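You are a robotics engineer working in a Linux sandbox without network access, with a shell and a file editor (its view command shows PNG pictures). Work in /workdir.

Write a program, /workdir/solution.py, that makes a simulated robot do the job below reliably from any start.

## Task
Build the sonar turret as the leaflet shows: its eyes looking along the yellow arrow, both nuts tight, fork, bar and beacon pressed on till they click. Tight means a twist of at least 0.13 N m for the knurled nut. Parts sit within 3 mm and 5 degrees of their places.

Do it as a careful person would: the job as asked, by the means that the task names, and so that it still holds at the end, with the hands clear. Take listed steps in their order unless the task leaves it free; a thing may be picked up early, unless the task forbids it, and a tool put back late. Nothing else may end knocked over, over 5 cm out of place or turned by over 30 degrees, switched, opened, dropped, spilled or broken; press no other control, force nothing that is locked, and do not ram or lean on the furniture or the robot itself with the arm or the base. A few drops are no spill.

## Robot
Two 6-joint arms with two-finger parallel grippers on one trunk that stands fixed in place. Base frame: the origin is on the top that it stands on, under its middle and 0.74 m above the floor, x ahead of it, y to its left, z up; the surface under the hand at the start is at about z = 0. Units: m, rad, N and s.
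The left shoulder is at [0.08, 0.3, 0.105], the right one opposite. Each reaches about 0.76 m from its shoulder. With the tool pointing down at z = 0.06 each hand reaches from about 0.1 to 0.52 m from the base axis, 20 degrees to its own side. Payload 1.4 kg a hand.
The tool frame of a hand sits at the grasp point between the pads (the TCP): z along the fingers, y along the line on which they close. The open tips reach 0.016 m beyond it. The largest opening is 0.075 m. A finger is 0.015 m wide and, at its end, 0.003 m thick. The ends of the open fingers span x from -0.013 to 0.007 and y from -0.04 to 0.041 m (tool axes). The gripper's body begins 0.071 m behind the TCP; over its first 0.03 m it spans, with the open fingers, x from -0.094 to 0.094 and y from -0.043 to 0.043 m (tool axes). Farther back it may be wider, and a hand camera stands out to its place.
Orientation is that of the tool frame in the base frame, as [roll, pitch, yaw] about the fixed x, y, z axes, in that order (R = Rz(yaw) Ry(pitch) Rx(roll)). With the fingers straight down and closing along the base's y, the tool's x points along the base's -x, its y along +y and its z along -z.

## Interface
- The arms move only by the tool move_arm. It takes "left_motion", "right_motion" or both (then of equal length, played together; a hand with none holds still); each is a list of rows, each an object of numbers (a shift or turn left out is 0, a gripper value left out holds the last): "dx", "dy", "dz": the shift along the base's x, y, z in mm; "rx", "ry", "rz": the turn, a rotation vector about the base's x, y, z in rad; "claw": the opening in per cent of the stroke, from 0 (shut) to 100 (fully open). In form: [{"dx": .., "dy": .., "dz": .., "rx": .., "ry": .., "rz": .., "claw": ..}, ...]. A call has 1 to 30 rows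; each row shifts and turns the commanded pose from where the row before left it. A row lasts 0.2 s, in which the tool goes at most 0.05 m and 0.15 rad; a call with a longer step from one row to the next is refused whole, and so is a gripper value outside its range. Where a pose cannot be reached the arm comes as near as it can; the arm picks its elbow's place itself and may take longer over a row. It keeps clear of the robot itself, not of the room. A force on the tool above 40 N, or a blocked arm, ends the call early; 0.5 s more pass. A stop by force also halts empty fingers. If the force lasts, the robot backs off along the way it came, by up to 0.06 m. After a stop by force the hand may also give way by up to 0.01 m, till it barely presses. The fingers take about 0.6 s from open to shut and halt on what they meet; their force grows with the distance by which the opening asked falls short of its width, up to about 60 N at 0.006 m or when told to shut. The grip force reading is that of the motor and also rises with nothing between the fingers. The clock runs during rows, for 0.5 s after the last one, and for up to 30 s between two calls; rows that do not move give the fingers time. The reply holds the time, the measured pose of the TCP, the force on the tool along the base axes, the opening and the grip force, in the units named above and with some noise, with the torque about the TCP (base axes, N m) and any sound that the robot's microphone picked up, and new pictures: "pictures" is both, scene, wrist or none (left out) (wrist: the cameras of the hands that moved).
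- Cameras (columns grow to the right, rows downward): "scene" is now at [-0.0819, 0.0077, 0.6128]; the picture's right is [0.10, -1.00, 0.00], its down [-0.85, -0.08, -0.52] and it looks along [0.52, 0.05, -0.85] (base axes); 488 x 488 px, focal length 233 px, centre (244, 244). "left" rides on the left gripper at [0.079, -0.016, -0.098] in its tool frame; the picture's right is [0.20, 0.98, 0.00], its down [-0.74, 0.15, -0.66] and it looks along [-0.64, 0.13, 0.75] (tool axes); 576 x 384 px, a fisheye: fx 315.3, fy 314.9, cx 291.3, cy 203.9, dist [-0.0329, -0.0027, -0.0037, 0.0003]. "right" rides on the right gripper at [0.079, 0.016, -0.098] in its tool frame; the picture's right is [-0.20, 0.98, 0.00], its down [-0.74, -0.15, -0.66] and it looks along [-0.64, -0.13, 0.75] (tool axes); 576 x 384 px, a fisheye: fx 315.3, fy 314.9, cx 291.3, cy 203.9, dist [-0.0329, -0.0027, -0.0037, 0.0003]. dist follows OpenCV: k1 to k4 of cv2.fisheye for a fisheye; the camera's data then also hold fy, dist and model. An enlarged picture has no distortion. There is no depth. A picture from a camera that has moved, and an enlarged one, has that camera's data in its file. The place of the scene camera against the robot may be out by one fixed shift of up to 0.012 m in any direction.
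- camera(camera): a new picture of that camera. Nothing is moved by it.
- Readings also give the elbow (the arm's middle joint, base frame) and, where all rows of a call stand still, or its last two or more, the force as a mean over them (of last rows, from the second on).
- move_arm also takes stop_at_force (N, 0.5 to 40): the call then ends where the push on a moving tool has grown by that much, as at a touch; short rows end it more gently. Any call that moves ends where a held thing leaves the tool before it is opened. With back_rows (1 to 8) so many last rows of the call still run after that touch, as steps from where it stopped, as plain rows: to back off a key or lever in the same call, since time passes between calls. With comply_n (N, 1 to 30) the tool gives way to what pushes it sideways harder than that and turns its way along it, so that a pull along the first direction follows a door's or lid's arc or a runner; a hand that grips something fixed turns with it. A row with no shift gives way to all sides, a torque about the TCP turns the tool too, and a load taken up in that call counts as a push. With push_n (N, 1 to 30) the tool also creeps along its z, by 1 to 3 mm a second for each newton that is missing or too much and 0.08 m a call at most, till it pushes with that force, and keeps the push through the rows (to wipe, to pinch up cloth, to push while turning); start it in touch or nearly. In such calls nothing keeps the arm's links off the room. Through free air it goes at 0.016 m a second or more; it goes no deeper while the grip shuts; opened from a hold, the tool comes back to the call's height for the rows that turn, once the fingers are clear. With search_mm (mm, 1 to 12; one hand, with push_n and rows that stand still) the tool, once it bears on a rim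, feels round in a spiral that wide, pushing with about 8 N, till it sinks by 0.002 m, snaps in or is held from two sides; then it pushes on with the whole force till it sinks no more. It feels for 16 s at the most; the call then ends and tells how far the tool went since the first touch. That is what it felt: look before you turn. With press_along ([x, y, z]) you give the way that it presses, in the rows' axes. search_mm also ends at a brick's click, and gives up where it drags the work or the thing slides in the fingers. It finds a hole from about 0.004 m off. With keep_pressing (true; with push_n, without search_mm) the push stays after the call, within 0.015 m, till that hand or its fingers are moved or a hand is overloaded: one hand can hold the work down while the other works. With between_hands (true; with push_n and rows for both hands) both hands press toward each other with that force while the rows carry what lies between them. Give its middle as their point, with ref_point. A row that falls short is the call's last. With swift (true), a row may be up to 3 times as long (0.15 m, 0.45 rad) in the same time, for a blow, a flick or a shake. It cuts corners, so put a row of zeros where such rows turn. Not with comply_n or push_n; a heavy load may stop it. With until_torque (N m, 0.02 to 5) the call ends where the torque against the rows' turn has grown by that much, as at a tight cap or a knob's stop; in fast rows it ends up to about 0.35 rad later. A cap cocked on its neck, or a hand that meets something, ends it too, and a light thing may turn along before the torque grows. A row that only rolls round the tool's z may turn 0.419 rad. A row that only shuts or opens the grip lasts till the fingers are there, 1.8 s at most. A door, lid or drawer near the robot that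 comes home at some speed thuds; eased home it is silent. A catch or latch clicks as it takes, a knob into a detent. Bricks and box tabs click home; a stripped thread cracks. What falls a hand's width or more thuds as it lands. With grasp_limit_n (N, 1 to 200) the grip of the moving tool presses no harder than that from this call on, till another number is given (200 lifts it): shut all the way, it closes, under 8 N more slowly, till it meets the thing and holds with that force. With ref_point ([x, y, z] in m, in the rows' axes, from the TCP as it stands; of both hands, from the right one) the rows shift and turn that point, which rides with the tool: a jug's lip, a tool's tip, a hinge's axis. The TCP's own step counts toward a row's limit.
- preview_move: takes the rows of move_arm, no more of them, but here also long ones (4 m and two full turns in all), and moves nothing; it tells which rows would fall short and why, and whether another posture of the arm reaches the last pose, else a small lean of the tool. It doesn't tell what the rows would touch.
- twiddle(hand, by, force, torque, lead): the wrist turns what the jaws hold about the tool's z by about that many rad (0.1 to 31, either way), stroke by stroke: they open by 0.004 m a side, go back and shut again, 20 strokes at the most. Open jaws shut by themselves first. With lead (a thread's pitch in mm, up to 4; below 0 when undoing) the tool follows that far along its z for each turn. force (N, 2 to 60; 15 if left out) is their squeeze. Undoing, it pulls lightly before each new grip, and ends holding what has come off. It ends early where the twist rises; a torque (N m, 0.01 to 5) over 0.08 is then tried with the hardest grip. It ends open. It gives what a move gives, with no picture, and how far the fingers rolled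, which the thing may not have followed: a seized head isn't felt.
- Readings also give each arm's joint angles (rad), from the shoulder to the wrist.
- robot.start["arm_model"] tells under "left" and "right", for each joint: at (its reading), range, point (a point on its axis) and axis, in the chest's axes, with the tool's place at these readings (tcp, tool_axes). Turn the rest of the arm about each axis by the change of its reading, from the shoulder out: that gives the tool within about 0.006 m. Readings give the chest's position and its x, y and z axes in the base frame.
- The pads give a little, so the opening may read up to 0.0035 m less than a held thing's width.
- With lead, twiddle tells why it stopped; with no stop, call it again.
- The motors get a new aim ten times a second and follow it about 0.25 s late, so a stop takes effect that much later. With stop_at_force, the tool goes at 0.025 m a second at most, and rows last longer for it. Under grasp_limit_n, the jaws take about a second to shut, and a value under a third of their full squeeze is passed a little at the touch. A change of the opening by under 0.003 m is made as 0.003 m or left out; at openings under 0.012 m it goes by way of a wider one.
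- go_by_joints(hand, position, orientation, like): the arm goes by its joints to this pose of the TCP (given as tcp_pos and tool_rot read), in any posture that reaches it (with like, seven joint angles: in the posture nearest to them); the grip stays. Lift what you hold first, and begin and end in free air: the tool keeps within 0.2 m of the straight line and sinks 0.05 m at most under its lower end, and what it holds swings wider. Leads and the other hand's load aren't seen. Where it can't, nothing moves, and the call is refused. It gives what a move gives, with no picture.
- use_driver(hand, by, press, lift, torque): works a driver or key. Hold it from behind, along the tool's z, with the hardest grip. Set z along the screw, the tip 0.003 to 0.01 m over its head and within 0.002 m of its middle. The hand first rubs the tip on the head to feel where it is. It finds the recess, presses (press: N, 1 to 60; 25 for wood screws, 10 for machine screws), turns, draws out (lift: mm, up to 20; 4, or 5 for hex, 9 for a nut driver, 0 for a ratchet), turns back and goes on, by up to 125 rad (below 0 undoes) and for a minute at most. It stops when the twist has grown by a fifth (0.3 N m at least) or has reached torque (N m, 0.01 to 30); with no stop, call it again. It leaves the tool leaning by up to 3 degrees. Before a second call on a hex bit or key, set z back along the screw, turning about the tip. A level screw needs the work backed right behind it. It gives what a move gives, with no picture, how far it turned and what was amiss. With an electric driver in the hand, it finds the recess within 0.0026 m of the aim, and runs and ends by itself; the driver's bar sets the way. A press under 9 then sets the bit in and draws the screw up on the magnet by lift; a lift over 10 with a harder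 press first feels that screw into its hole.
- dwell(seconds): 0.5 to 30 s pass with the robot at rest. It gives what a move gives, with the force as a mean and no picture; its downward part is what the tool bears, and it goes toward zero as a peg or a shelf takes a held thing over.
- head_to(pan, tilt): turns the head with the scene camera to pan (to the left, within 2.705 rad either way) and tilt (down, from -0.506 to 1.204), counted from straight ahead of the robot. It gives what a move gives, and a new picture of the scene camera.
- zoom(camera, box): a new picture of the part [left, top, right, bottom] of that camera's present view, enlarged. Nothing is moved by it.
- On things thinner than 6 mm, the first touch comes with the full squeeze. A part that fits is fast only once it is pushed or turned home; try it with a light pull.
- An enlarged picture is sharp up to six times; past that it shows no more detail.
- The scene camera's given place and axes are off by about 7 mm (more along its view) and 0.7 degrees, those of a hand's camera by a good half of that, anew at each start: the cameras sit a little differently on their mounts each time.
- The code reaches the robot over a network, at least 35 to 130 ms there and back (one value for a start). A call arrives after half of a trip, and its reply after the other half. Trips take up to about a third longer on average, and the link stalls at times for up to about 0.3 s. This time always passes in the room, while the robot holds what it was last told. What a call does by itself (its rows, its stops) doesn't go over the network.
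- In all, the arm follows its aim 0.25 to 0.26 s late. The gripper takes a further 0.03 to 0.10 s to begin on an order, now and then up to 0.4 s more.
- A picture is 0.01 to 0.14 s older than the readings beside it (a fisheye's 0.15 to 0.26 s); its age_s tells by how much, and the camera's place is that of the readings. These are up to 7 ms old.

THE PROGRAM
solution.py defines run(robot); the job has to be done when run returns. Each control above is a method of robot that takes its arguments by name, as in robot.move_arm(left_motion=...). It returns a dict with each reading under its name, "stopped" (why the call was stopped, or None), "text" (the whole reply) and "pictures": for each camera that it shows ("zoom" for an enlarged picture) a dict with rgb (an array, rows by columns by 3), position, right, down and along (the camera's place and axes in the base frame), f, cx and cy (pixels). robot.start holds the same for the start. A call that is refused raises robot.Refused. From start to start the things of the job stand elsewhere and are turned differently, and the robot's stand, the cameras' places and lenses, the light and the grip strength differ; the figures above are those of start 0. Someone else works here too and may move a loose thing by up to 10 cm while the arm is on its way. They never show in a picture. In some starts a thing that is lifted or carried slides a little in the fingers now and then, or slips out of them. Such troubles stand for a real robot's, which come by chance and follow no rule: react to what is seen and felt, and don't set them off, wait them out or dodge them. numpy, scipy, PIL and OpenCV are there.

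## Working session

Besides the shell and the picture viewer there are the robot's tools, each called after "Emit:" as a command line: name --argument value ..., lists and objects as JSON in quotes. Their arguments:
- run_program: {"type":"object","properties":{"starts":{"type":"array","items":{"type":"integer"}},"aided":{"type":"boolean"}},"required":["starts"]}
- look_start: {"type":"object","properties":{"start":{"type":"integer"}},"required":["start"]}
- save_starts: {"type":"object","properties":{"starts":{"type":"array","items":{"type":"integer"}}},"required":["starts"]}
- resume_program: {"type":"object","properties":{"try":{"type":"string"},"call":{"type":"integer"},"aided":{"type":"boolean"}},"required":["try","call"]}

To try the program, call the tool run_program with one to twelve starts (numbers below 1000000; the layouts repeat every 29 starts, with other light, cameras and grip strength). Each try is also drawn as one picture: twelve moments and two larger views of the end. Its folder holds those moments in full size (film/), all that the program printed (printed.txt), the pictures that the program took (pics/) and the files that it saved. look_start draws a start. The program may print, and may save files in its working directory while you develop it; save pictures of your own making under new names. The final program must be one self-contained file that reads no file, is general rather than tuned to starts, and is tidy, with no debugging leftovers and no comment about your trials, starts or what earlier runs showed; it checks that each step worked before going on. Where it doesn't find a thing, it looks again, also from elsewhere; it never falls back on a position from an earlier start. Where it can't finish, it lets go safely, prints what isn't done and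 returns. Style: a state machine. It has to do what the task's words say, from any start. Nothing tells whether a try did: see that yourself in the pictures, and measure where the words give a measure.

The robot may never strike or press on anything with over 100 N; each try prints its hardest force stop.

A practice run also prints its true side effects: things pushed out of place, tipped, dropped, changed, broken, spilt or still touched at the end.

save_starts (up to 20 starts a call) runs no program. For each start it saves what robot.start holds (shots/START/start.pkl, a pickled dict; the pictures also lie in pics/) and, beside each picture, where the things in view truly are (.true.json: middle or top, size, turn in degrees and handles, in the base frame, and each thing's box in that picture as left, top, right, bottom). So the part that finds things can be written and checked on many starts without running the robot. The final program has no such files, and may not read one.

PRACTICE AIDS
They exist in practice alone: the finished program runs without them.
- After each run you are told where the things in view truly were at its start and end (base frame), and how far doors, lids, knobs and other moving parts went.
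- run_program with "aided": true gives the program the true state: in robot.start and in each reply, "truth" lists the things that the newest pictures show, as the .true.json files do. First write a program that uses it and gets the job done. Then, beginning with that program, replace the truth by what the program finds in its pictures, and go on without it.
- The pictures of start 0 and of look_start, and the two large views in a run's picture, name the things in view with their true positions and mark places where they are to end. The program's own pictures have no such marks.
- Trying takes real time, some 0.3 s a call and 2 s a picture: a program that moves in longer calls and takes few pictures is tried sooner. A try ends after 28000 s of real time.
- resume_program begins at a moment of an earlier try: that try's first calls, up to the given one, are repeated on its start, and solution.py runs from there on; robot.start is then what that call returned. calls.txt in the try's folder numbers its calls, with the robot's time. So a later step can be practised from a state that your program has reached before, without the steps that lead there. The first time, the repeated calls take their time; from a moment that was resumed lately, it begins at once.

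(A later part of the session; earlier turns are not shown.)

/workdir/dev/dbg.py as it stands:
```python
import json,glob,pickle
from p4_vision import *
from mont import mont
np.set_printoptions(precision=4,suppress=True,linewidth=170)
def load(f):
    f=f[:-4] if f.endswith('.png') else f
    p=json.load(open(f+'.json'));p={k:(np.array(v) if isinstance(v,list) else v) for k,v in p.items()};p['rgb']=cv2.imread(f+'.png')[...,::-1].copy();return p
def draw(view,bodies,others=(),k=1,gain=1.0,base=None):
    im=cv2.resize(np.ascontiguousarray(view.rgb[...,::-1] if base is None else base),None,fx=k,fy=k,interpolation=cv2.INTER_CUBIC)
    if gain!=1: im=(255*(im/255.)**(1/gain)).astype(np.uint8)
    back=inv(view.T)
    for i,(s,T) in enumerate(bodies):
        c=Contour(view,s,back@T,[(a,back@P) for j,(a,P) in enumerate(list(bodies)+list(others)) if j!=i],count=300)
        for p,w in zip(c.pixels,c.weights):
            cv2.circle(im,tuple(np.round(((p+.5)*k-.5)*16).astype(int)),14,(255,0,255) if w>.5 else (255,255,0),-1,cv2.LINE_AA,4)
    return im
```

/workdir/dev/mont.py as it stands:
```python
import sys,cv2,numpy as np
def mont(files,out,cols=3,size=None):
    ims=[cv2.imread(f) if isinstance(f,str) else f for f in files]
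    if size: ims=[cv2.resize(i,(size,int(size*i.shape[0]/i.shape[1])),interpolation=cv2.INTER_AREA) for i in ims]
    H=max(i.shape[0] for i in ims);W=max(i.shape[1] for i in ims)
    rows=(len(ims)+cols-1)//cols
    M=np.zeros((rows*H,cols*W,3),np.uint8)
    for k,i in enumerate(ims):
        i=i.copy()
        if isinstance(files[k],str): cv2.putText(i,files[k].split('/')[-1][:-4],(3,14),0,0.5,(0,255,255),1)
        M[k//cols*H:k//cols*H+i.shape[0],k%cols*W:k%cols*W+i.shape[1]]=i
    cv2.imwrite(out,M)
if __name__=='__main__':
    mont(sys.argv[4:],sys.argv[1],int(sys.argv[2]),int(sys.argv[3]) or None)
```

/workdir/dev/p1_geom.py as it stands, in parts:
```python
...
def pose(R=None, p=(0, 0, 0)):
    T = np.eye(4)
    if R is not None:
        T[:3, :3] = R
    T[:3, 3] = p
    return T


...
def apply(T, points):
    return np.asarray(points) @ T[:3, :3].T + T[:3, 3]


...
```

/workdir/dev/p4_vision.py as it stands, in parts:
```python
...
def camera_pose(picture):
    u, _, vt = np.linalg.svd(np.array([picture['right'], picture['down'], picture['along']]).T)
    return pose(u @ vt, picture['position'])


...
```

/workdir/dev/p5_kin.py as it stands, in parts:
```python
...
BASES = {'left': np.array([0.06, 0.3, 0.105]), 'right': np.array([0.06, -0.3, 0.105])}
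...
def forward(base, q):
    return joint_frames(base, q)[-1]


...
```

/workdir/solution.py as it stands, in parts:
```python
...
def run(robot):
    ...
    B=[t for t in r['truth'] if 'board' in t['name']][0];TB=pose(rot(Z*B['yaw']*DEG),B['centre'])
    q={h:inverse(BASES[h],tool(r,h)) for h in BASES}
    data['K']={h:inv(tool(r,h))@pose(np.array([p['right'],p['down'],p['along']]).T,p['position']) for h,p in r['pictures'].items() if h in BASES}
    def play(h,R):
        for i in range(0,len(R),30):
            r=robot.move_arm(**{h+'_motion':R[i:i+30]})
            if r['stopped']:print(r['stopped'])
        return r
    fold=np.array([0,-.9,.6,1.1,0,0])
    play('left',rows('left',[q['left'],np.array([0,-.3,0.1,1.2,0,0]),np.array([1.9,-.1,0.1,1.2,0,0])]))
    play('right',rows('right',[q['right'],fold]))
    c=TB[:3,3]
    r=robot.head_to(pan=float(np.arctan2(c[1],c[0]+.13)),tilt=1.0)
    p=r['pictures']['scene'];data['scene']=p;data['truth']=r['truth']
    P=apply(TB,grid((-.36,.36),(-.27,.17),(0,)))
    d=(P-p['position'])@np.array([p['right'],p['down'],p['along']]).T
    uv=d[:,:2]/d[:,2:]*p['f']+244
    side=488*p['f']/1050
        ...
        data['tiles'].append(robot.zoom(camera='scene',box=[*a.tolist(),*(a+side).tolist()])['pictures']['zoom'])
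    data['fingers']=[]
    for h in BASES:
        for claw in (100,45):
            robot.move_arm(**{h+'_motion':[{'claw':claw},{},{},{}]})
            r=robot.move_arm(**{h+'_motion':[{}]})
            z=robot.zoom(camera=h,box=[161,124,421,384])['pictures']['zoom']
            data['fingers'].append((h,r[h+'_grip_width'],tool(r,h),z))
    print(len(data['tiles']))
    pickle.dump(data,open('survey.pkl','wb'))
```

Emit:
run_program --starts '[0,2,7]' --aided true

```text
start 0: the program ran to its end; ended at 16 s after 22 calls; force stops 0; side effects: none; picture: runs/012_start0/film.png
truly, at the start (base frame, m): turret foot middle [0.309, 0.108, 0.041], turned -135.0 degrees; blue pan servo middle [0.407, 0.284, 0.034], turned -52.0 degrees; clamp plate middle [0.458, 0.186, 0.025], turned -135.0 degrees; sonar sensor middle [0.219, 0.067, 0.019], turned 166.0 degrees; knurled nut middle [0.53, 0.24, 0.017], turned 31.0 degrees; knurled nut middle [0.447, 0.11, 0.017], turned 5.0 degrees; sensor fork middle [0.277, 0.212, 0.016], turned -152.0 degrees; top bar middle [0.267, -0.132, 0.019], turned -144.0 degrees; red beacon middle [0.198, 0.228, 0.009], turned -177.0 degrees; turret parts board middle [0.341, 0.077, 0.013], turned -135.0 degrees; leaflet middle [0.504, -0.087, 0.133], turned -135.0 degrees; teal club t-shirt middle [0.695, 0.439, 0.043], its own corners (two of the hem, then the upper outer ends) [[0.779, 0.532, 0.009], [0.692, 0.413, 0.002], [0.69, 0.582, 0.003], [0.797, 0.453, 0.001]], the middle of its top edge [0.583, 0.367, 0.011], 13% lying open
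truly, at the end (base frame, m): turret foot middle [0.309, 0.108, 0.041], turned -135.0 degrees; blue pan servo middle [0.407, 0.284, 0.034], turned -52.0 degrees; clamp plate middle [0.458, 0.186, 0.025], turned -135.0 degrees; sonar sensor middle [0.219, 0.067, 0.019], turned 166.0 degrees; knurled nut middle [0.53, 0.24, 0.017], turned 31.0 degrees; knurled nut middle [0.447, 0.11, 0.017], turned 5.0 degrees; sensor fork middle [0.277, 0.212, 0.016], turned -152.0 degrees; top bar middle [0.267, -0.132, 0.019], turned -144.0 degrees; red beacon middle [0.198, 0.228, 0.009], turned -177.0 degrees; leaflet middle [0.504, -0.087, 0.133], turned -135.0 degrees; turret parts board middle [0.341, 0.077, 0.013], turned -135.0 degrees
7

start 2: the program ran to its end; ended at 17 s after 21 calls; force stops 1, the hardest at 40 N; side effects: none; picture: runs/012_start2/film.png
truly, at the start (base frame, m): turret foot middle [0.185, 0.07, 0.036], turned 2.0 degrees; blue pan servo middle [0.354, 0.27, 0.01], turned 36.0 degrees; clamp plate middle [0.364, 0.13, 0.025], turned -93.0 degrees; sonar sensor middle [0.418, -0.27, 0.022], turned 3.0 degrees; knurled nut middle [0.412, 0.031, 0.017], turned -153.0 degrees; knurled nut middle [0.445, -0.188, 0.017], turned -5.0 degrees; sensor fork middle [0.264, -0.219, 0.018], turned 13.0 degrees; top bar middle [0.228, -0.158, 0.019], turned 102.0 degrees; red beacon middle [0.127, -0.085, 0.009], turned 63.0 degrees; teal club t-shirt middle [0.331, 0.452, 0.043], its own corners (two of the hem, then the upper outer ends) [[0.324, 0.577, 0.009], [0.347, 0.432, 0.002], [0.226, 0.549, 0.003], [0.394, 0.534, 0.001]], the middle of its top edge [0.303, 0.322, 0.011], 13% lying open; turret parts board middle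 [0.351, -0.029, 0.013], turned -93.0 degrees; leaflet middle [0.583, -0.04, 0.133], turned -93.0 degrees
truly, at the end (base frame, m): turret foot middle [0.185, 0.07, 0.036], turned 2.0 degrees; blue pan servo middle [0.354, 0.27, 0.01], turned 36.0 degrees; clamp plate middle [0.364, 0.13, 0.025], turned -93.0 degrees; sonar sensor middle [0.418, -0.27, 0.022], turned 3.0 degrees; knurled nut middle [0.412, 0.031, 0.017], turned -153.0 degrees; knurled nut middle [0.445, -0.188, 0.017], turned -5.0 degrees; sensor fork middle [0.264, -0.219, 0.018], turned 13.0 degrees; top bar middle [0.228, -0.158, 0.019], turned 102.0 degrees; red beacon middle [0.127, -0.085, 0.009], turned 63.0 degrees; teal club t-shirt middle [0.331, 0.452, 0.043], its own corners (two of the hem, then the upper outer ends) [[0.324, 0.577, 0.009], [0.347, 0.432, 0.002], [0.226, 0.549, 0.003], [0.394, 0.534, 0.001]], the middle of its top edge [0.303, 0.322, 0.011], 13% lying open; turret parts board middle [0.351, -0.029, 0.013], turned -93.0 degrees
stopped in row 16 (left hand): the force on the tool passed its limit at 40 N (the readings are from after the stop); the commanded pose is now the measured one
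6

start 7: the program ran to its end; ended at 18 s after 23 calls; force stops 0; side effects: none; picture: runs/012_start7/film.png
truly, at the start (base frame, m): turret foot middle [0.327, 0.287, 0.041], turned 10.0 degrees; blue pan servo middle [0.257, 0.528, 0.01], turned 34.0 degrees; clamp plate middle [0.292, 0.405, 0.025], turned -90.0 degrees; sonar sensor middle [0.129, 0.264, 0.008], turned -12.0 degrees; knurled nut middle [0.337, 0.202, 0.017], turned 20.0 degrees; sensor fork middle [0.125, 0.196, 0.01], turned 74.0 degrees; top bar middle [0.393, 0.406, 0.019], turned -91.0 degrees; red beacon middle [0.111, 0.054, 0.009], turned 21.0 degrees; leaflet middle [0.518, 0.245, 0.133], turned -90.0 degrees; turret parts board middle [0.287, 0.245, 0.013], turned -90.0 degrees
truly, at the end (base frame, m): turret foot middle [0.327, 0.287, 0.041], turned 10.0 degrees; blue pan servo middle [0.257, 0.528, 0.01], turned 34.0 degrees; clamp plate middle [0.292, 0.405, 0.025], turned -90.0 degrees; sonar sensor middle [0.129, 0.264, 0.008], turned -12.0 degrees; knurled nut middle [0.337, 0.202, 0.017], turned 20.0 degrees; sensor fork middle [0.125, 0.196, 0.01], turned 74.0 degrees; top bar middle [0.393, 0.406, 0.019], turned -91.0 degrees; red beacon middle [0.111, 0.054, 0.009], turned 21.0 degrees; teal club t-shirt middle [0.281, 0.752, 0.043], its own corners (two of the hem, then the upper outer ends) [[0.274, 0.877, 0.009], [0.297, 0.732, 0.002], [0.176, 0.849, 0.003], [0.344, 0.834, 0.001]], the middle of its top edge [0.253, 0.622, 0.011], 13% lying open
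8
```

View /workdir/runs/012_start2/film.png

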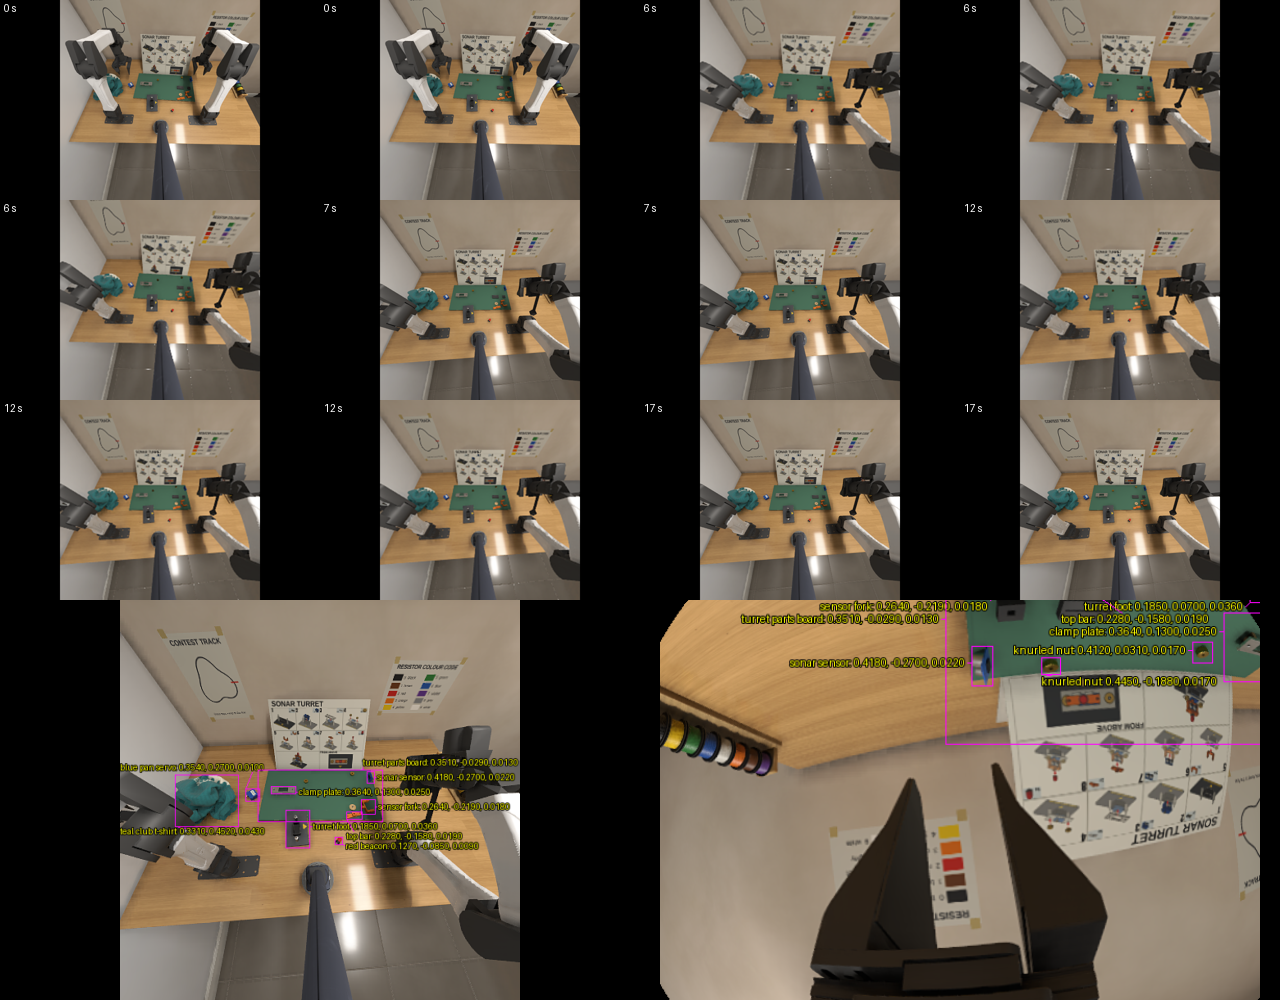

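```bash
cd /workdir/dev; cat > stitch.py <<'E'
from dbg import *
def stitch(tiles):
    f=tiles[0]['f'];C=np.array([[t['cx'],t['cy']] for t in tiles]);c=np.ceil(C.max(0));size=(c-C.min(0)+488).astype(int)
    out=np.zeros((size[1],size[0],3),np.uint8)
    for t in tiles:
        k=f/t['f'];o=c-k*np.array([t['cx'],t['cy']])+(k-1)/2
        cv2.warpAffine(t['rgb'],np.array([[k,0,o[0]],[0,k,o[1]]]),tuple(size),out,cv2.INTER_NEAREST,cv2.BORDER_TRANSPARENT)
    return dict(tiles[0],rgb=out,cx=c[0],cy=c[1])
if __name__=='__main__':
    import sys
    d=pickle.load(open(f'../runs/{sys.argv[1]}/survey.pkl','rb'))
    print([(t['f'],t['cx'],t['cy']) for t in d['tiles']])
    cv2.imwrite('../pics/m.png',stitch(d['tiles'])['rgb'][...,::-1])
E
python3 stitch.py 012_start0; cat ../runs/012_start2/calls.txt | head -4; python3 - <<'E'
import sys;sys.path.insert(0,'/workdir/dev')
from p5_kin import *
for q in ([0,-.3,0.1,1.2,0,0],[.6,-.25,0.1,1.2,0,0],[1.9,-.1,0.1,1.2,0,0]):print(forward(BASES['left'],np.array(q))[:3,3])
E
```

```text
[(1050.5, 699.8, 555.6), (1049.5, 699.4, 76.5), (1049.5, 220.6, 555.3), (1049.5, 220.6, 76.5), (1049.5, 220.6, -402.2), (1049.5, -258.2, 76.5), (1050.5, -258.6, -402.8)]
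1 3.8 s move_arm
2 5.8 s move_arm
3 7.0 s head_to
4 7.1 s zoom
[0.32304277 0.3        0.23862389]
[0.28235981 0.45212453 0.22630982]
[-0.03205511  0.56945428  0.18767516]
```

View /workdir/pics/m.png

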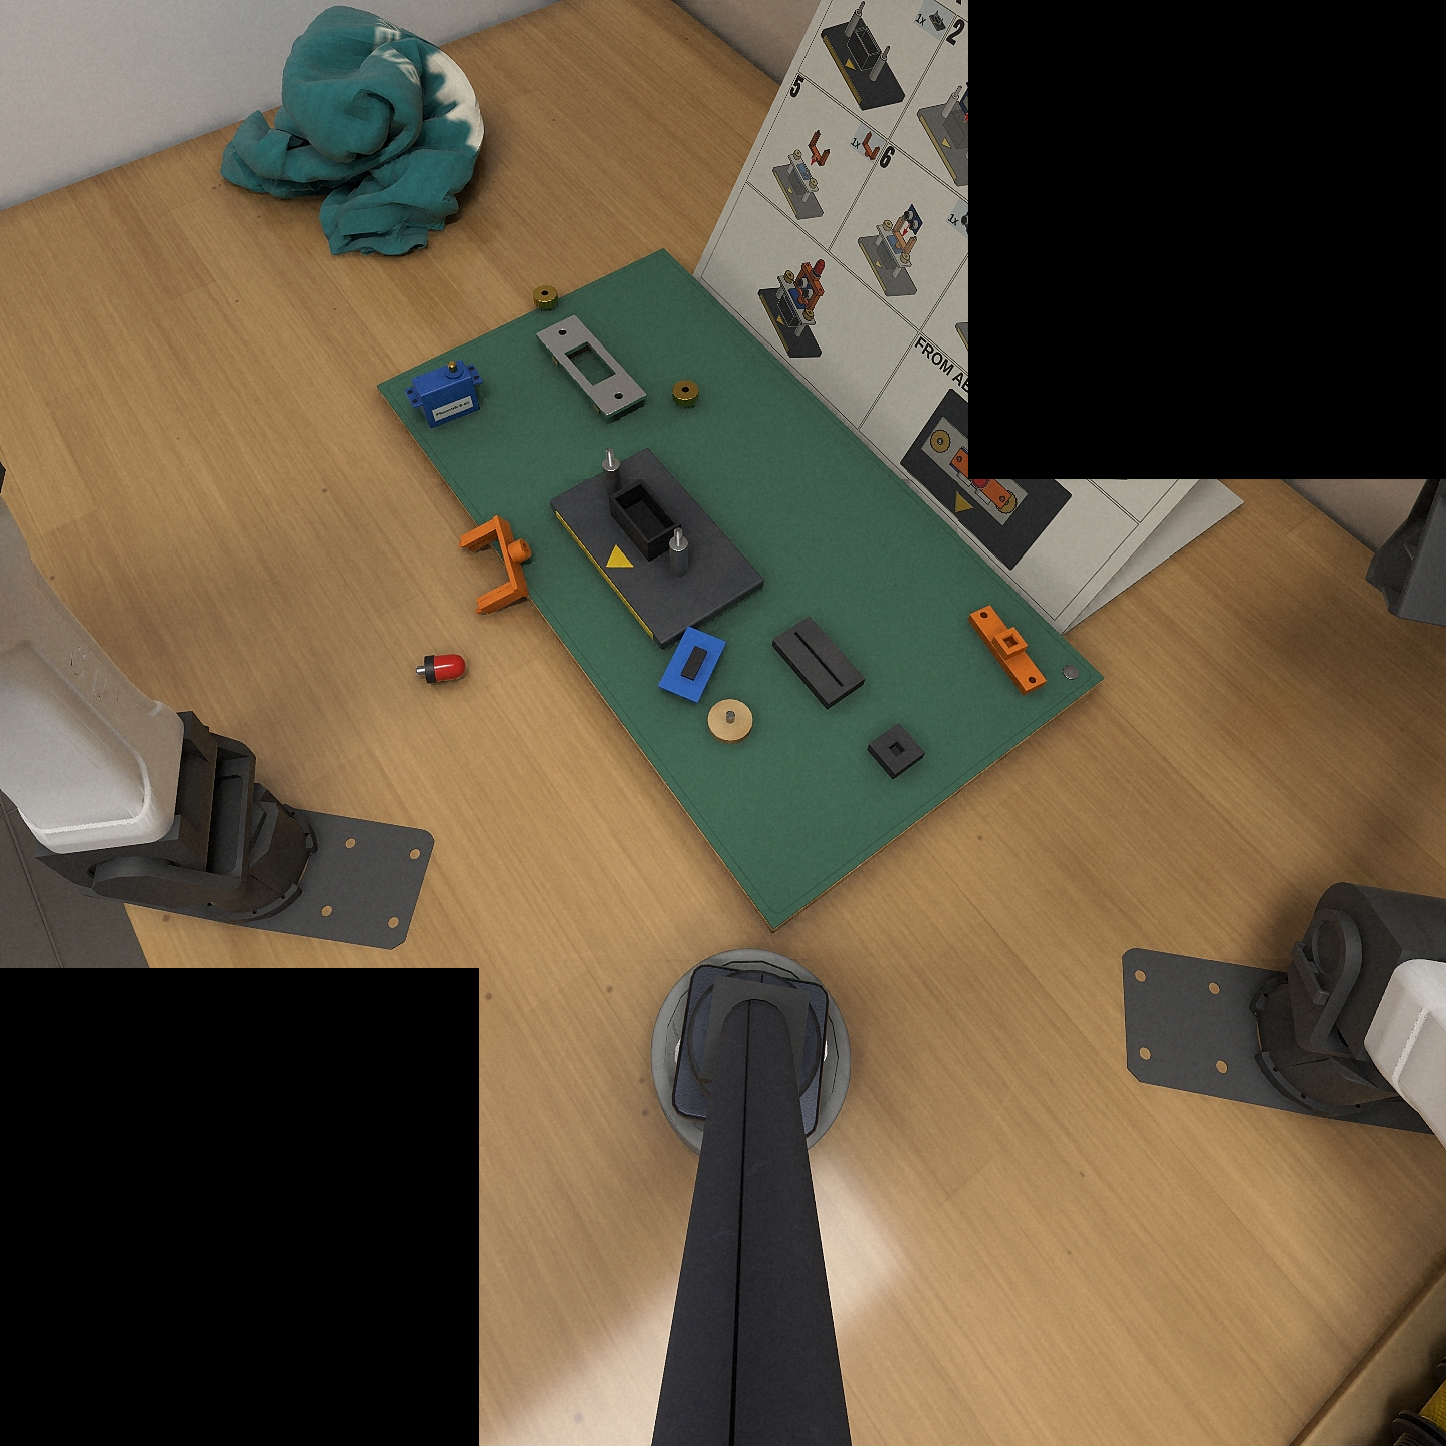

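```bash
cd /workdir; python3 - <<'E'
s=open('solution.py').read()
s=s.replace("np.array([0,-.3,0.1,1.2,0,0]),np.array([1.9,-.1,0.1,1.2,0,0])","np.array([0,-.3,-0.1,1.4,0,0]),np.array([0,-.25,-1.05,1.3,0,0])").replace("fold=np.array([0,-.9,.6,1.1,0,0])","fold=np.array([0,-1.0,.7,1.25,0,0])").replace("    print(len(data['tiles']))\n","")
open('solution.py','w').write(s)
E
cp solution.py dev/x_survey.py
```

```text
(no output)
```

Emit:
run_program --starts '[31,32,33,34,35,36,38,44,48,49,50,54]' --aided true

```text
start 31: the program ran to its end; ended at 16 s after 21 calls; force stops 0; side effects: none; picture: runs/013_start31/film.png
truly, at the start (base frame, m): turret foot middle [0.185, 0.07, 0.036], turned 2.0 degrees; blue pan servo middle [0.354, 0.27, 0.01], turned 36.0 degrees; clamp plate middle [0.364, 0.13, 0.025], turned -93.0 degrees; sonar sensor middle [0.418, -0.27, 0.022], turned 3.0 degrees; knurled nut middle [0.412, 0.031, 0.017], turned -153.0 degrees; knurled nut middle [0.445, -0.188, 0.017], turned -5.0 degrees; sensor fork middle [0.264, -0.219, 0.018], turned 13.0 degrees; top bar middle [0.228, -0.158, 0.019], turned 102.0 degrees; red beacon middle [0.127, -0.085, 0.009], turned 63.0 degrees; teal club t-shirt middle [0.331, 0.452, 0.043], its own corners (two of the hem, then the upper outer ends) [[0.324, 0.577, 0.009], [0.347, 0.432, 0.002], [0.226, 0.549, 0.003], [0.394, 0.534, 0.001]], the middle of its top edge [0.303, 0.322, 0.011], 13% lying open; turret parts board middle [0.351, -0.029, 0.013], turned -93.0 degrees; leaflet middle [0.583, -0.04, 0.133], turned -93.0 degrees
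truly, at the end (base frame, m): turret foot middle [0.185, 0.07, 0.036], turned 2.0 degrees; blue pan servo middle [0.354, 0.27, 0.01], turned 36.0 degrees; clamp plate middle [0.364, 0.13, 0.025], turned -93.0 degrees; sonar sensor middle [0.418, -0.27, 0.022], turned 3.0 degrees; knurled nut middle [0.412, 0.031, 0.017], turned -153.0 degrees; knurled nut middle [0.445, -0.188, 0.017], turned -5.0 degrees; sensor fork middle [0.264, -0.219, 0.018], turned 13.0 degrees; top bar middle [0.228, -0.158, 0.019], turned 102.0 degrees; red beacon middle [0.127, -0.085, 0.009], turned 63.0 degrees; turret parts board middle [0.351, -0.029, 0.013], turned -93.0 degrees

start 32: the program ran to its end; ended at 17 s after 21 calls; force stops 0; side effects: none; picture: runs/013_start32/film.png
truly, at the start (base frame, m): turret foot middle [0.269, 0.24, 0.041], turned -86.0 degrees; blue pan servo middle [0.145, 0.125, 0.01], turned -90.0 degrees; clamp plate middle [0.307, 0.404, 0.025], turned -86.0 degrees; knurled nut middle [0.311, 0.52, 0.006], turned 109.0 degrees; knurled nut middle [0.349, 0.154, 0.017], turned 117.0 degrees; sensor fork middle [0.345, 0.075, 0.023], turned 154.0 degrees; top bar middle [0.367, 0.328, 0.019], turned 117.0 degrees; red beacon middle [0.285, 0.02, 0.02], turned 149.0 degrees; leaflet middle [0.544, 0.261, 0.133], turned -86.0 degrees; turret parts board middle [0.313, 0.244, 0.013], turned -86.0 degrees
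truly, at the end (base frame, m): turret foot middle [0.269, 0.24, 0.041], turned -86.0 degrees; blue pan servo middle [0.145, 0.125, 0.01], turned -90.0 degrees; clamp plate middle [0.307, 0.404, 0.025], turned -86.0 degrees; sonar sensor middle [0.168, 0.315, 0.017], turned -20.0 degrees; knurled nut middle [0.311, 0.52, 0.006], turned 109.0 degrees; knurled nut middle [0.349, 0.154, 0.017], turned 117.0 degrees; sensor fork middle [0.345, 0.075, 0.023], turned 154.0 degrees; top bar middle [0.367, 0.328, 0.019], turned 117.0 degrees; red beacon middle [0.285, 0.02, 0.02], turned 149.0 degrees

start 33: the program ran to its end; ended at 15 s after 23 calls; force stops 0; side effects: none; picture: runs/013_start33/film.png
truly, at the start (base frame, m): turret foot middle [0.249, 0.181, 0.037], turned -50.0 degrees; blue pan servo middle [0.281, -0.011, 0.034], turned 44.0 degrees; clamp plate middle [0.456, 0.177, 0.025], turned -135.0 degrees; sonar sensor middle [0.294, 0.245, 0.008], turned -74.0 degrees; knurled nut middle [0.199, 0.1, 0.017], turned -173.0 degrees; knurled nut middle [0.461, 0.252, 0.017], turned 111.0 degrees; sensor fork middle [0.109, -0.039, 0.018], turned -27.0 degrees; top bar middle [0.305, -0.115, 0.019], turned 45.0 degrees; red beacon middle [0.181, -0.168, 0.009], turned 46.0 degrees; turret parts board middle [0.338, 0.068, 0.013], turned -135.0 degrees; leaflet middle [0.501, -0.096, 0.133], turned -135.0 degrees; teal club t-shirt middle [0.695, 0.439, 0.043], its own corners (two of the hem, then the upper outer ends) [[0.779, 0.532, 0.009], [0.692, 0.413, 0.002], [0.69, 0.582, 0.003], [0.797, 0.453, 0.001]], the middle of its top edge [0.583, 0.367, 0.011], 13% lying open
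truly, at the end (base frame, m): turret foot middle [0.249, 0.181, 0.037], turned -50.0 degrees; blue pan servo middle [0.281, -0.011, 0.034], turned 44.0 degrees; clamp plate middle [0.456, 0.177, 0.025], turned -135.0 degrees; sonar sensor middle [0.294, 0.245, 0.008], turned -74.0 degrees; knurled nut middle [0.199, 0.1, 0.017], turned -173.0 degrees; knurled nut middle [0.461, 0.252, 0.017], turned 111.0 degrees; sensor fork middle [0.109, -0.039, 0.018], turned -27.0 degrees; top bar middle [0.305, -0.115, 0.019], turned 45.0 degrees; red beacon middle [0.181, -0.168, 0.009], turned 46.0 degrees; leaflet middle [0.501, -0.096, 0.133], turned -135.0 degrees; turret parts board middle [0.338, 0.068, 0.013], turned -135.0 degrees

start 34: the program ran to its end; ended at 17 s after 22 calls; force stops 0; side effects: none; picture: runs/013_start34/film.png
truly, at the start (base frame, m): turret foot middle [0.225, 0.171, 0.036], turned -62.0 degrees; blue pan servo middle [0.335, -0.013, 0.034], turned 20.0 degrees; clamp plate middle [0.457, 0.186, 0.025], turned -135.0 degrees; sonar sensor middle [0.098, 0.049, 0.008], turned 44.0 degrees; knurled nut middle [0.32, 0.115, 0.017], turned -42.0 degrees; knurled nut middle [0.286, 0.249, 0.006], turned -167.0 degrees; sensor fork middle [0.165, -0.091, 0.02], turned -45.0 degrees; top bar middle [0.355, 0.195, 0.019], turned -138.0 degrees; red beacon middle [0.432, 0.093, 0.02], turned -74.0 degrees; turret parts board middle [0.341, 0.077, 0.013], turned -135.0 degrees; leaflet middle [0.504, -0.087, 0.133], turned -135.0 degrees; teal club t-shirt middle [0.695, 0.439, 0.043], its own corners (two of the hem, then the upper outer ends) [[0.779, 0.532, 0.009], [0.692, 0.413, 0.002], [0.69, 0.582, 0.003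], [0.797, 0.453, 0.001]], the middle of its top edge [0.583, 0.367, 0.011], 13% lying open
truly, at the end (base frame, m): turret foot middle [0.225, 0.171, 0.036], turned -62.0 degrees; blue pan servo middle [0.335, -0.013, 0.034], turned 20.0 degrees; clamp plate middle [0.457, 0.186, 0.025], turned -135.0 degrees; sonar sensor middle [0.098, 0.049, 0.008], turned 44.0 degrees; knurled nut middle [0.32, 0.115, 0.017], turned -42.0 degrees; knurled nut middle [0.286, 0.249, 0.006], turned -167.0 degrees; sensor fork middle [0.165, -0.091, 0.02], turned -45.0 degrees; top bar middle [0.355, 0.195, 0.019], turned -138.0 degrees; red beacon middle [0.432, 0.093, 0.02], turned -74.0 degrees; leaflet middle [0.504, -0.087, 0.133], turned -135.0 degrees; turret parts board middle [0.341, 0.077, 0.013], turned -135.0 degrees

start 35: the program ran to its end; ended at 16 s after 22 calls; force stops 0; side effects: none; picture: runs/013_start35/film.png
truly, at the start (base frame, m): turret foot middle [0.185, 0.135, 0.036], turned 49.0 degrees; blue pan servo middle [0.565, 0.24, 0.023], turned 148.0 degrees; clamp plate middle [0.457, 0.186, 0.025], turned -135.0 degrees; sonar sensor middle [0.539, 0.149, 0.022], turned 138.0 degrees; knurled nut middle [0.585, 0.169, 0.017], turned -61.0 degrees; knurled nut middle [0.415, 0.301, 0.017], turned 6.0 degrees; sensor fork middle [0.27, 0.247, 0.007], turned 8.0 degrees; top bar middle [0.365, 0.18, 0.019], turned -106.0 degrees; red beacon middle [0.177, -0.124, 0.015], turned 51.0 degrees; turret parts board middle [0.341, 0.077, 0.013], turned -135.0 degrees; leaflet middle [0.504, -0.087, 0.133], turned -135.0 degrees; teal club t-shirt middle [0.695, 0.439, 0.043], its own corners (two of the hem, then the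 upper outer ends) [[0.779, 0.532, 0.009], [0.692, 0.413, 0.002], [0.69, 0.582, 0.003], [0.797, 0.453, 0.001]], the middle of its top edge [0.583, 0.367, 0.011], 13% lying open
truly, at the end (base frame, m): turret foot middle [0.185, 0.135, 0.036], turned 49.0 degrees; blue pan servo middle [0.565, 0.24, 0.023], turned 148.0 degrees; clamp plate middle [0.457, 0.186, 0.025], turned -135.0 degrees; sonar sensor middle [0.539, 0.149, 0.022], turned 138.0 degrees; knurled nut middle [0.415, 0.301, 0.017], turned 6.0 degrees; sensor fork middle [0.27, 0.247, 0.007], turned 8.0 degrees; top bar middle [0.365, 0.18, 0.019], turned -106.0 degrees; red beacon middle [0.177, -0.124, 0.015], turned 51.0 degrees; leaflet middle [0.504, -0.087, 0.133], turned -135.0 degrees; turret parts board middle [0.341, 0.077, 0.013], turned -135.0 degrees

start 36: the program ran to its end; ended at 16 s after 23 calls; force stops 0; side effects: none; picture: runs/013_start36/film.png
truly, at the start (base frame, m): turret foot middle [0.327, 0.287, 0.041], turned 10.0 degrees; blue pan servo middle [0.257, 0.528, 0.01], turned 34.0 degrees; clamp plate middle [0.292, 0.405, 0.025], turned -90.0 degrees; sonar sensor middle [0.129, 0.264, 0.008], turned -12.0 degrees; knurled nut middle [0.337, 0.202, 0.017], turned 20.0 degrees; sensor fork middle [0.125, 0.196, 0.01], turned 74.0 degrees; top bar middle [0.393, 0.406, 0.019], turned -91.0 degrees; red beacon middle [0.111, 0.054, 0.009], turned 21.0 degrees; leaflet middle [0.518, 0.245, 0.133], turned -90.0 degrees; turret parts board middle [0.287, 0.245, 0.013], turned -90.0 degrees
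truly, at the end (base frame, m): turret foot middle [0.327, 0.287, 0.041], turned 10.0 degrees; blue pan servo middle [0.257, 0.528, 0.01], turned 34.0 degrees; clamp plate middle [0.292, 0.405, 0.025], turned -90.0 degrees; sonar sensor middle [0.129, 0.264, 0.008], turned -12.0 degrees; knurled nut middle [0.337, 0.202, 0.017], turned 20.0 degrees; sensor fork middle [0.125, 0.196, 0.01], turned 74.0 degrees; top bar middle [0.393, 0.406, 0.019], turned -91.0 degrees; red beacon middle [0.111, 0.054, 0.009], turned 21.0 degrees

start 38: the program ran to its end; ended at 16 s after 22 calls; force stops 0; side effects: none; picture: runs/013_start38/film.png
truly, at the start (base frame, m): turret foot middle [0.287, 0.188, 0.039], turned -10.0 degrees; blue pan servo middle [0.535, 0.282, 0.028], turned 75.0 degrees; clamp plate middle [0.458, 0.199, 0.025], turned -133.0 degrees; sonar sensor middle [0.212, -0.102, 0.022], turned 58.0 degrees; knurled nut middle [0.36, 0.291, 0.017], turned -160.0 degrees; knurled nut middle [0.475, 0.094, 0.017], turned -14.0 degrees; sensor fork middle [0.236, 0.076, 0.018], turned -99.0 degrees; top bar middle [0.249, -0.125, 0.019], turned 38.0 degrees; red beacon middle [0.132, 0.003, 0.02], turned -151.0 degrees; turret parts board middle [0.345, 0.086, 0.013], turned -133.0 degrees; leaflet middle [0.514, -0.072, 0.133], turned -133.0 degrees; teal club t-shirt middle [0.695, 0.439, 0.043], its own corners (two of the hem, then the upper outer ends) [[0.779, 0.532, 0.009], [0.692, 0.413, 0.002], [0.69, 0.582, 0.003], [0.797, 0.453, 0.001]], the middle of its top edge [0.583, 0.367, 0.011], 13% lying open
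truly, at the end (base frame, m): turret foot middle [0.287, 0.188, 0.039], turned -10.0 degrees; blue pan servo middle [0.535, 0.282, 0.028], turned 75.0 degrees; clamp plate middle [0.458, 0.199, 0.025], turned -133.0 degrees; sonar sensor middle [0.212, -0.102, 0.022], turned 58.0 degrees; knurled nut middle [0.36, 0.291, 0.017], turned -160.0 degrees; knurled nut middle [0.475, 0.094, 0.017], turned -14.0 degrees; sensor fork middle [0.236, 0.076, 0.018], turned -99.0 degrees; top bar middle [0.249, -0.125, 0.019], turned 38.0 degrees; red beacon middle [0.132, 0.003, 0.02], turned -151.0 degrees; leaflet middle [0.514, -0.072, 0.133], turned -133.0 degrees; turret parts board middle [0.345, 0.086, 0.013], turned -133.0 degrees

start 44: the program ran to its end; ended at 15 s after 22 calls; force stops 0; side effects: none; picture: runs/013_start44/film.png
truly, at the start (base frame, m): turret foot middle [0.309, 0.108, 0.041], turned -135.0 degrees; blue pan servo middle [0.203, 0.181, 0.01], turned -116.0 degrees; clamp plate middle [0.458, 0.186, 0.025], turned -135.0 degrees; sonar sensor middle [0.142, 0.019, 0.022], turned 0.0 degrees; knurled nut middle [0.297, 0.201, 0.017], turned 17.0 degrees; knurled nut middle [0.52, 0.172, 0.017], turned 116.0 degrees; sensor fork middle [0.344, 0.301, 0.014], turned 145.0 degrees; top bar middle [0.137, 0.122, 0.008], turned -8.0 degrees; red beacon middle [0.319, -0.047, 0.02], turned -113.0 degrees; turret parts board middle [0.341, 0.077, 0.013], turned -135.0 degrees; leaflet middle [0.504, -0.087, 0.133], turned -135.0 degrees; teal club t-shirt middle [0.695, 0.439, 0.043], its own corners (two of the hem, then the upper outer ends) [[0.779, 0.532, 0.009], [0.692, 0.413, 0.002], [0.69, 0.582, 0.003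], [0.797, 0.453, 0.001]], the middle of its top edge [0.583, 0.367, 0.011], 13% lying open
truly, at the end (base frame, m): turret foot middle [0.309, 0.108, 0.041], turned -135.0 degrees; blue pan servo middle [0.203, 0.181, 0.01], turned -116.0 degrees; clamp plate middle [0.458, 0.186, 0.025], turned -135.0 degrees; sonar sensor middle [0.142, 0.019, 0.022], turned 0.0 degrees; knurled nut middle [0.297, 0.201, 0.017], turned 17.0 degrees; knurled nut middle [0.52, 0.172, 0.017], turned 116.0 degrees; sensor fork middle [0.344, 0.301, 0.014], turned 145.0 degrees; top bar middle [0.137, 0.122, 0.008], turned -8.0 degrees; red beacon middle [0.319, -0.047, 0.02], turned -113.0 degrees; leaflet middle [0.504, -0.087, 0.133], turned -135.0 degrees; turret parts board middle [0.341, 0.077, 0.013], turned -135.0 degrees

start 48: the program ran to its end; ended at 16 s after 21 calls; force stops 0; side effects: none; picture: runs/013_start48/film.png
truly, at the start (base frame, m): turret foot middle [0.292, 0.257, 0.041], turned -94.0 degrees; blue pan servo middle [0.45, 0.538, 0.025], turned -101.0 degrees; clamp plate middle [0.353, 0.413, 0.025], turned -94.0 degrees; sonar sensor middle [0.182, 0.094, 0.016], turned 140.0 degrees; knurled nut middle [0.393, 0.172, 0.017], turned -118.0 degrees; knurled nut middle [0.398, 0.402, 0.017], turned -105.0 degrees; sensor fork middle [0.176, 0.197, 0.012], turned 72.0 degrees; top bar middle [0.43, 0.067, 0.019], turned -84.0 degrees; red beacon middle [0.222, 0.298, 0.02], turned -93.0 degrees; turret parts board middle [0.337, 0.254, 0.013], turned -94.0 degrees; leaflet middle [0.568, 0.238, 0.133], turned -94.0 degrees
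truly, at the end (base frame, m): turret foot middle [0.292, 0.257, 0.041], turned -94.0 degrees; blue pan servo middle [0.45, 0.538, 0.025], turned -101.0 degrees; clamp plate middle [0.353, 0.413, 0.025], turned -94.0 degrees; sonar sensor middle [0.182, 0.094, 0.016], turned 140.0 degrees; knurled nut middle [0.393, 0.172, 0.017], turned -118.0 degrees; knurled nut middle [0.398, 0.402, 0.017], turned -105.0 degrees; sensor fork middle [0.176, 0.197, 0.012], turned 72.0 degrees; top bar middle [0.43, 0.067, 0.019], turned -84.0 degrees; red beacon middle [0.222, 0.298, 0.02], turned -93.0 degrees

start 49: the program ran to its end; ended at 18 s after 22 calls; force stops 0; side effects: none; picture: runs/013_start49/film.png
truly, at the start (base frame, m): turret foot middle [0.309, 0.108, 0.041], turned -135.0 degrees; blue pan servo middle [0.307, -0.013, 0.034], turned -121.0 degrees; clamp plate middle [0.458, 0.186, 0.025], turned -135.0 degrees; sonar sensor middle [0.137, 0.099, 0.008], turned 159.0 degrees; knurled nut middle [0.41, 0.288, 0.017], turned -85.0 degrees; knurled nut middle [0.233, 0.171, 0.008], turned -37.0 degrees; sensor fork middle [0.119, -0.027, 0.018], turned 97.0 degrees; top bar middle [0.317, 0.253, 0.017], turned -55.0 degrees; red beacon middle [0.186, 0.206, 0.009], turned 22.0 degrees; turret parts board middle [0.341, 0.077, 0.013], turned -135.0 degrees; leaflet middle [0.504, -0.087, 0.133], turned -135.0 degrees; teal club t-shirt middle [0.695, 0.439, 0.043], its own corners (two of the hem, then the upper outer ends) [[0.779, 0.532, 0.009], [0.692, 0.413, 0.002], [0.69, 0.582, 0.003], [0.797, 0.453, 0.001]], the middle of its top edge [0.583, 0.367, 0.011], 13% lying open
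truly, at the end (base frame, m): turret foot middle [0.309, 0.108, 0.041], turned -135.0 degrees; blue pan servo middle [0.307, -0.013, 0.034], turned -121.0 degrees; clamp plate middle [0.458, 0.186, 0.025], turned -135.0 degrees; sonar sensor middle [0.137, 0.099, 0.008], turned 159.0 degrees; knurled nut middle [0.41, 0.288, 0.017], turned -85.0 degrees; knurled nut middle [0.233, 0.171, 0.008], turned -37.0 degrees; sensor fork middle [0.119, -0.027, 0.018], turned 97.0 degrees; top bar middle [0.317, 0.253, 0.017], turned -55.0 degrees; red beacon middle [0.186, 0.206, 0.009], turned 22.0 degrees; leaflet middle [0.504, -0.087, 0.133], turned -135.0 degrees; turret parts board middle [0.341, 0.077, 0.013], turned -135.0 degrees

start 50: the program ran to its end; ended at 16 s after 23 calls; force stops 0; side effects: none; picture: runs/013_start50/film.png
truly, at the start (base frame, m): turret foot middle [0.279, 0.338, 0.035], turned -157.0 degrees; blue pan servo middle [0.615, 0.253, 0.014], turned -23.0 degrees; clamp plate middle [0.444, 0.256, 0.025], turned -136.0 degrees; sonar sensor middle [0.325, -0.005, 0.022], turned 44.0 degrees; knurled nut middle [0.482, 0.23, 0.017], turned -15.0 degrees; knurled nut middle [0.24, 0.228, 0.017], turned 35.0 degrees; sensor fork middle [0.145, 0.175, 0.016], turned 136.0 degrees; top bar middle [0.393, 0.153, 0.019], turned -148.0 degrees; red beacon middle [0.132, -0.057, 0.009], turned 101.0 degrees; turret parts board middle [0.326, 0.148, 0.013], turned -136.0 degrees; leaflet middle [0.487, -0.018, 0.133], turned -136.0 degrees; teal club t-shirt middle [0.66, 0.474, 0.043], its own corners (two of the hem, then the upper outer ends) [[0.743, 0.567, 0.009], [0.657, 0.449, 0.002], [0.654, 0.618, 0.003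], [0.762, 0.488, 0.001]], the middle of its top edge [0.548, 0.403, 0.011], 13% lying open
truly, at the end (base frame, m): turret foot middle [0.279, 0.338, 0.035], turned -157.0 degrees; blue pan servo middle [0.615, 0.253, 0.014], turned -23.0 degrees; clamp plate middle [0.444, 0.256, 0.025], turned -136.0 degrees; sonar sensor middle [0.325, -0.005, 0.022], turned 44.0 degrees; knurled nut middle [0.482, 0.23, 0.017], turned -15.0 degrees; knurled nut middle [0.24, 0.228, 0.017], turned 35.0 degrees; sensor fork middle [0.145, 0.175, 0.016], turned 136.0 degrees; top bar middle [0.393, 0.153, 0.019], turned -148.0 degrees; red beacon middle [0.132, -0.057, 0.009], turned 101.0 degrees; leaflet middle [0.487, -0.018, 0.133], turned -136.0 degrees

start 54: the program ran to its end; ended at 17 s after 22 calls; force stops 0; side effects: none; picture: runs/013_start54/film.png
truly, at the start (base frame, m): turret foot middle [0.352, 0.123, 0.041], turned -137.0 degrees; blue pan servo middle [0.45, 0.254, 0.034], turned -67.0 degrees; clamp plate middle [0.503, 0.196, 0.025], turned -137.0 degrees; sonar sensor middle [0.256, 0.072, 0.022], turned 149.0 degrees; knurled nut middle [0.516, 0.269, 0.017], turned -54.0 degrees; knurled nut middle [0.235, 0.173, 0.006], turned 87.0 degrees; sensor fork middle [0.118, -0.101, 0.007], turned 117.0 degrees; top bar middle [0.266, -0.059, 0.019], turned -137.0 degrees; red beacon middle [0.338, 0.227, 0.02], turned 163.0 degrees; turret parts board middle [0.382, 0.091, 0.013], turned -137.0 degrees; leaflet middle [0.539, -0.079, 0.133], turned -137.0 degrees; teal club t-shirt middle [0.695, 0.439, 0.043], its own corners (two of the hem, then the upper outer ends) [[0.779, 0.532, 0.009], [0.692, 0.413, 0.002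], [0.69, 0.582, 0.003], [0.797, 0.453, 0.001]], the middle of its top edge [0.583, 0.367, 0.011], 13% lying open
truly, at the end (base frame, m): turret foot middle [0.352, 0.123, 0.041], turned -137.0 degrees; blue pan servo middle [0.45, 0.254, 0.034], turned -67.0 degrees; clamp plate middle [0.503, 0.196, 0.025], turned -137.0 degrees; sonar sensor middle [0.256, 0.072, 0.022], turned 149.0 degrees; knurled nut middle [0.516, 0.269, 0.017], turned -54.0 degrees; knurled nut middle [0.235, 0.173, 0.006], turned 87.0 degrees; sensor fork middle [0.118, -0.101, 0.007], turned 117.0 degrees; top bar middle [0.266, -0.059, 0.019], turned -137.0 degrees; red beacon middle [0.338, 0.227, 0.02], turned 163.0 degrees; leaflet middle [0.539, -0.079, 0.133], turned -137.0 degrees
```

```bash
cd /workdir/dev; cat > t1.py <<'E'
from stitch import *
import sys
ims=[]
for r in sys.argv[1:]:
    d=pickle.load(open(f'../runs/{r}/survey.pkl','rb'));p=stitch(d['tiles']);T=camera_pose(p)
    B=[t for t in d['start']['truth'] if 'board' in t['name']][0];TB=pose(rot(Z*B['yaw']*DEG),B['centre'])
    g=np.stack(np.meshgrid(np.arange(-.39,.39,.001),np.arange(.19,-.28,-.001)),-1);P=apply(inv(T)@TB,np.dstack([g,0*g[...,0]]))
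    uv=(P[...,:2]/P[...,2:]*p['f']+[p['cx']-.5,p['cy']-.5]).astype(np.float32)
    ims.append(cv2.remap(p['rgb'],uv,None,cv2.INTER_LINEAR)[...,::-1].copy());cv2.putText(ims[-1],r,(3,14),0,.5,(0,255,255))
mont(ims,'../pics/m.png',2)
E
python3 t1.py 013_start3{1,2,5,6} 013_start{48,50}
```

```text
(no output)
```

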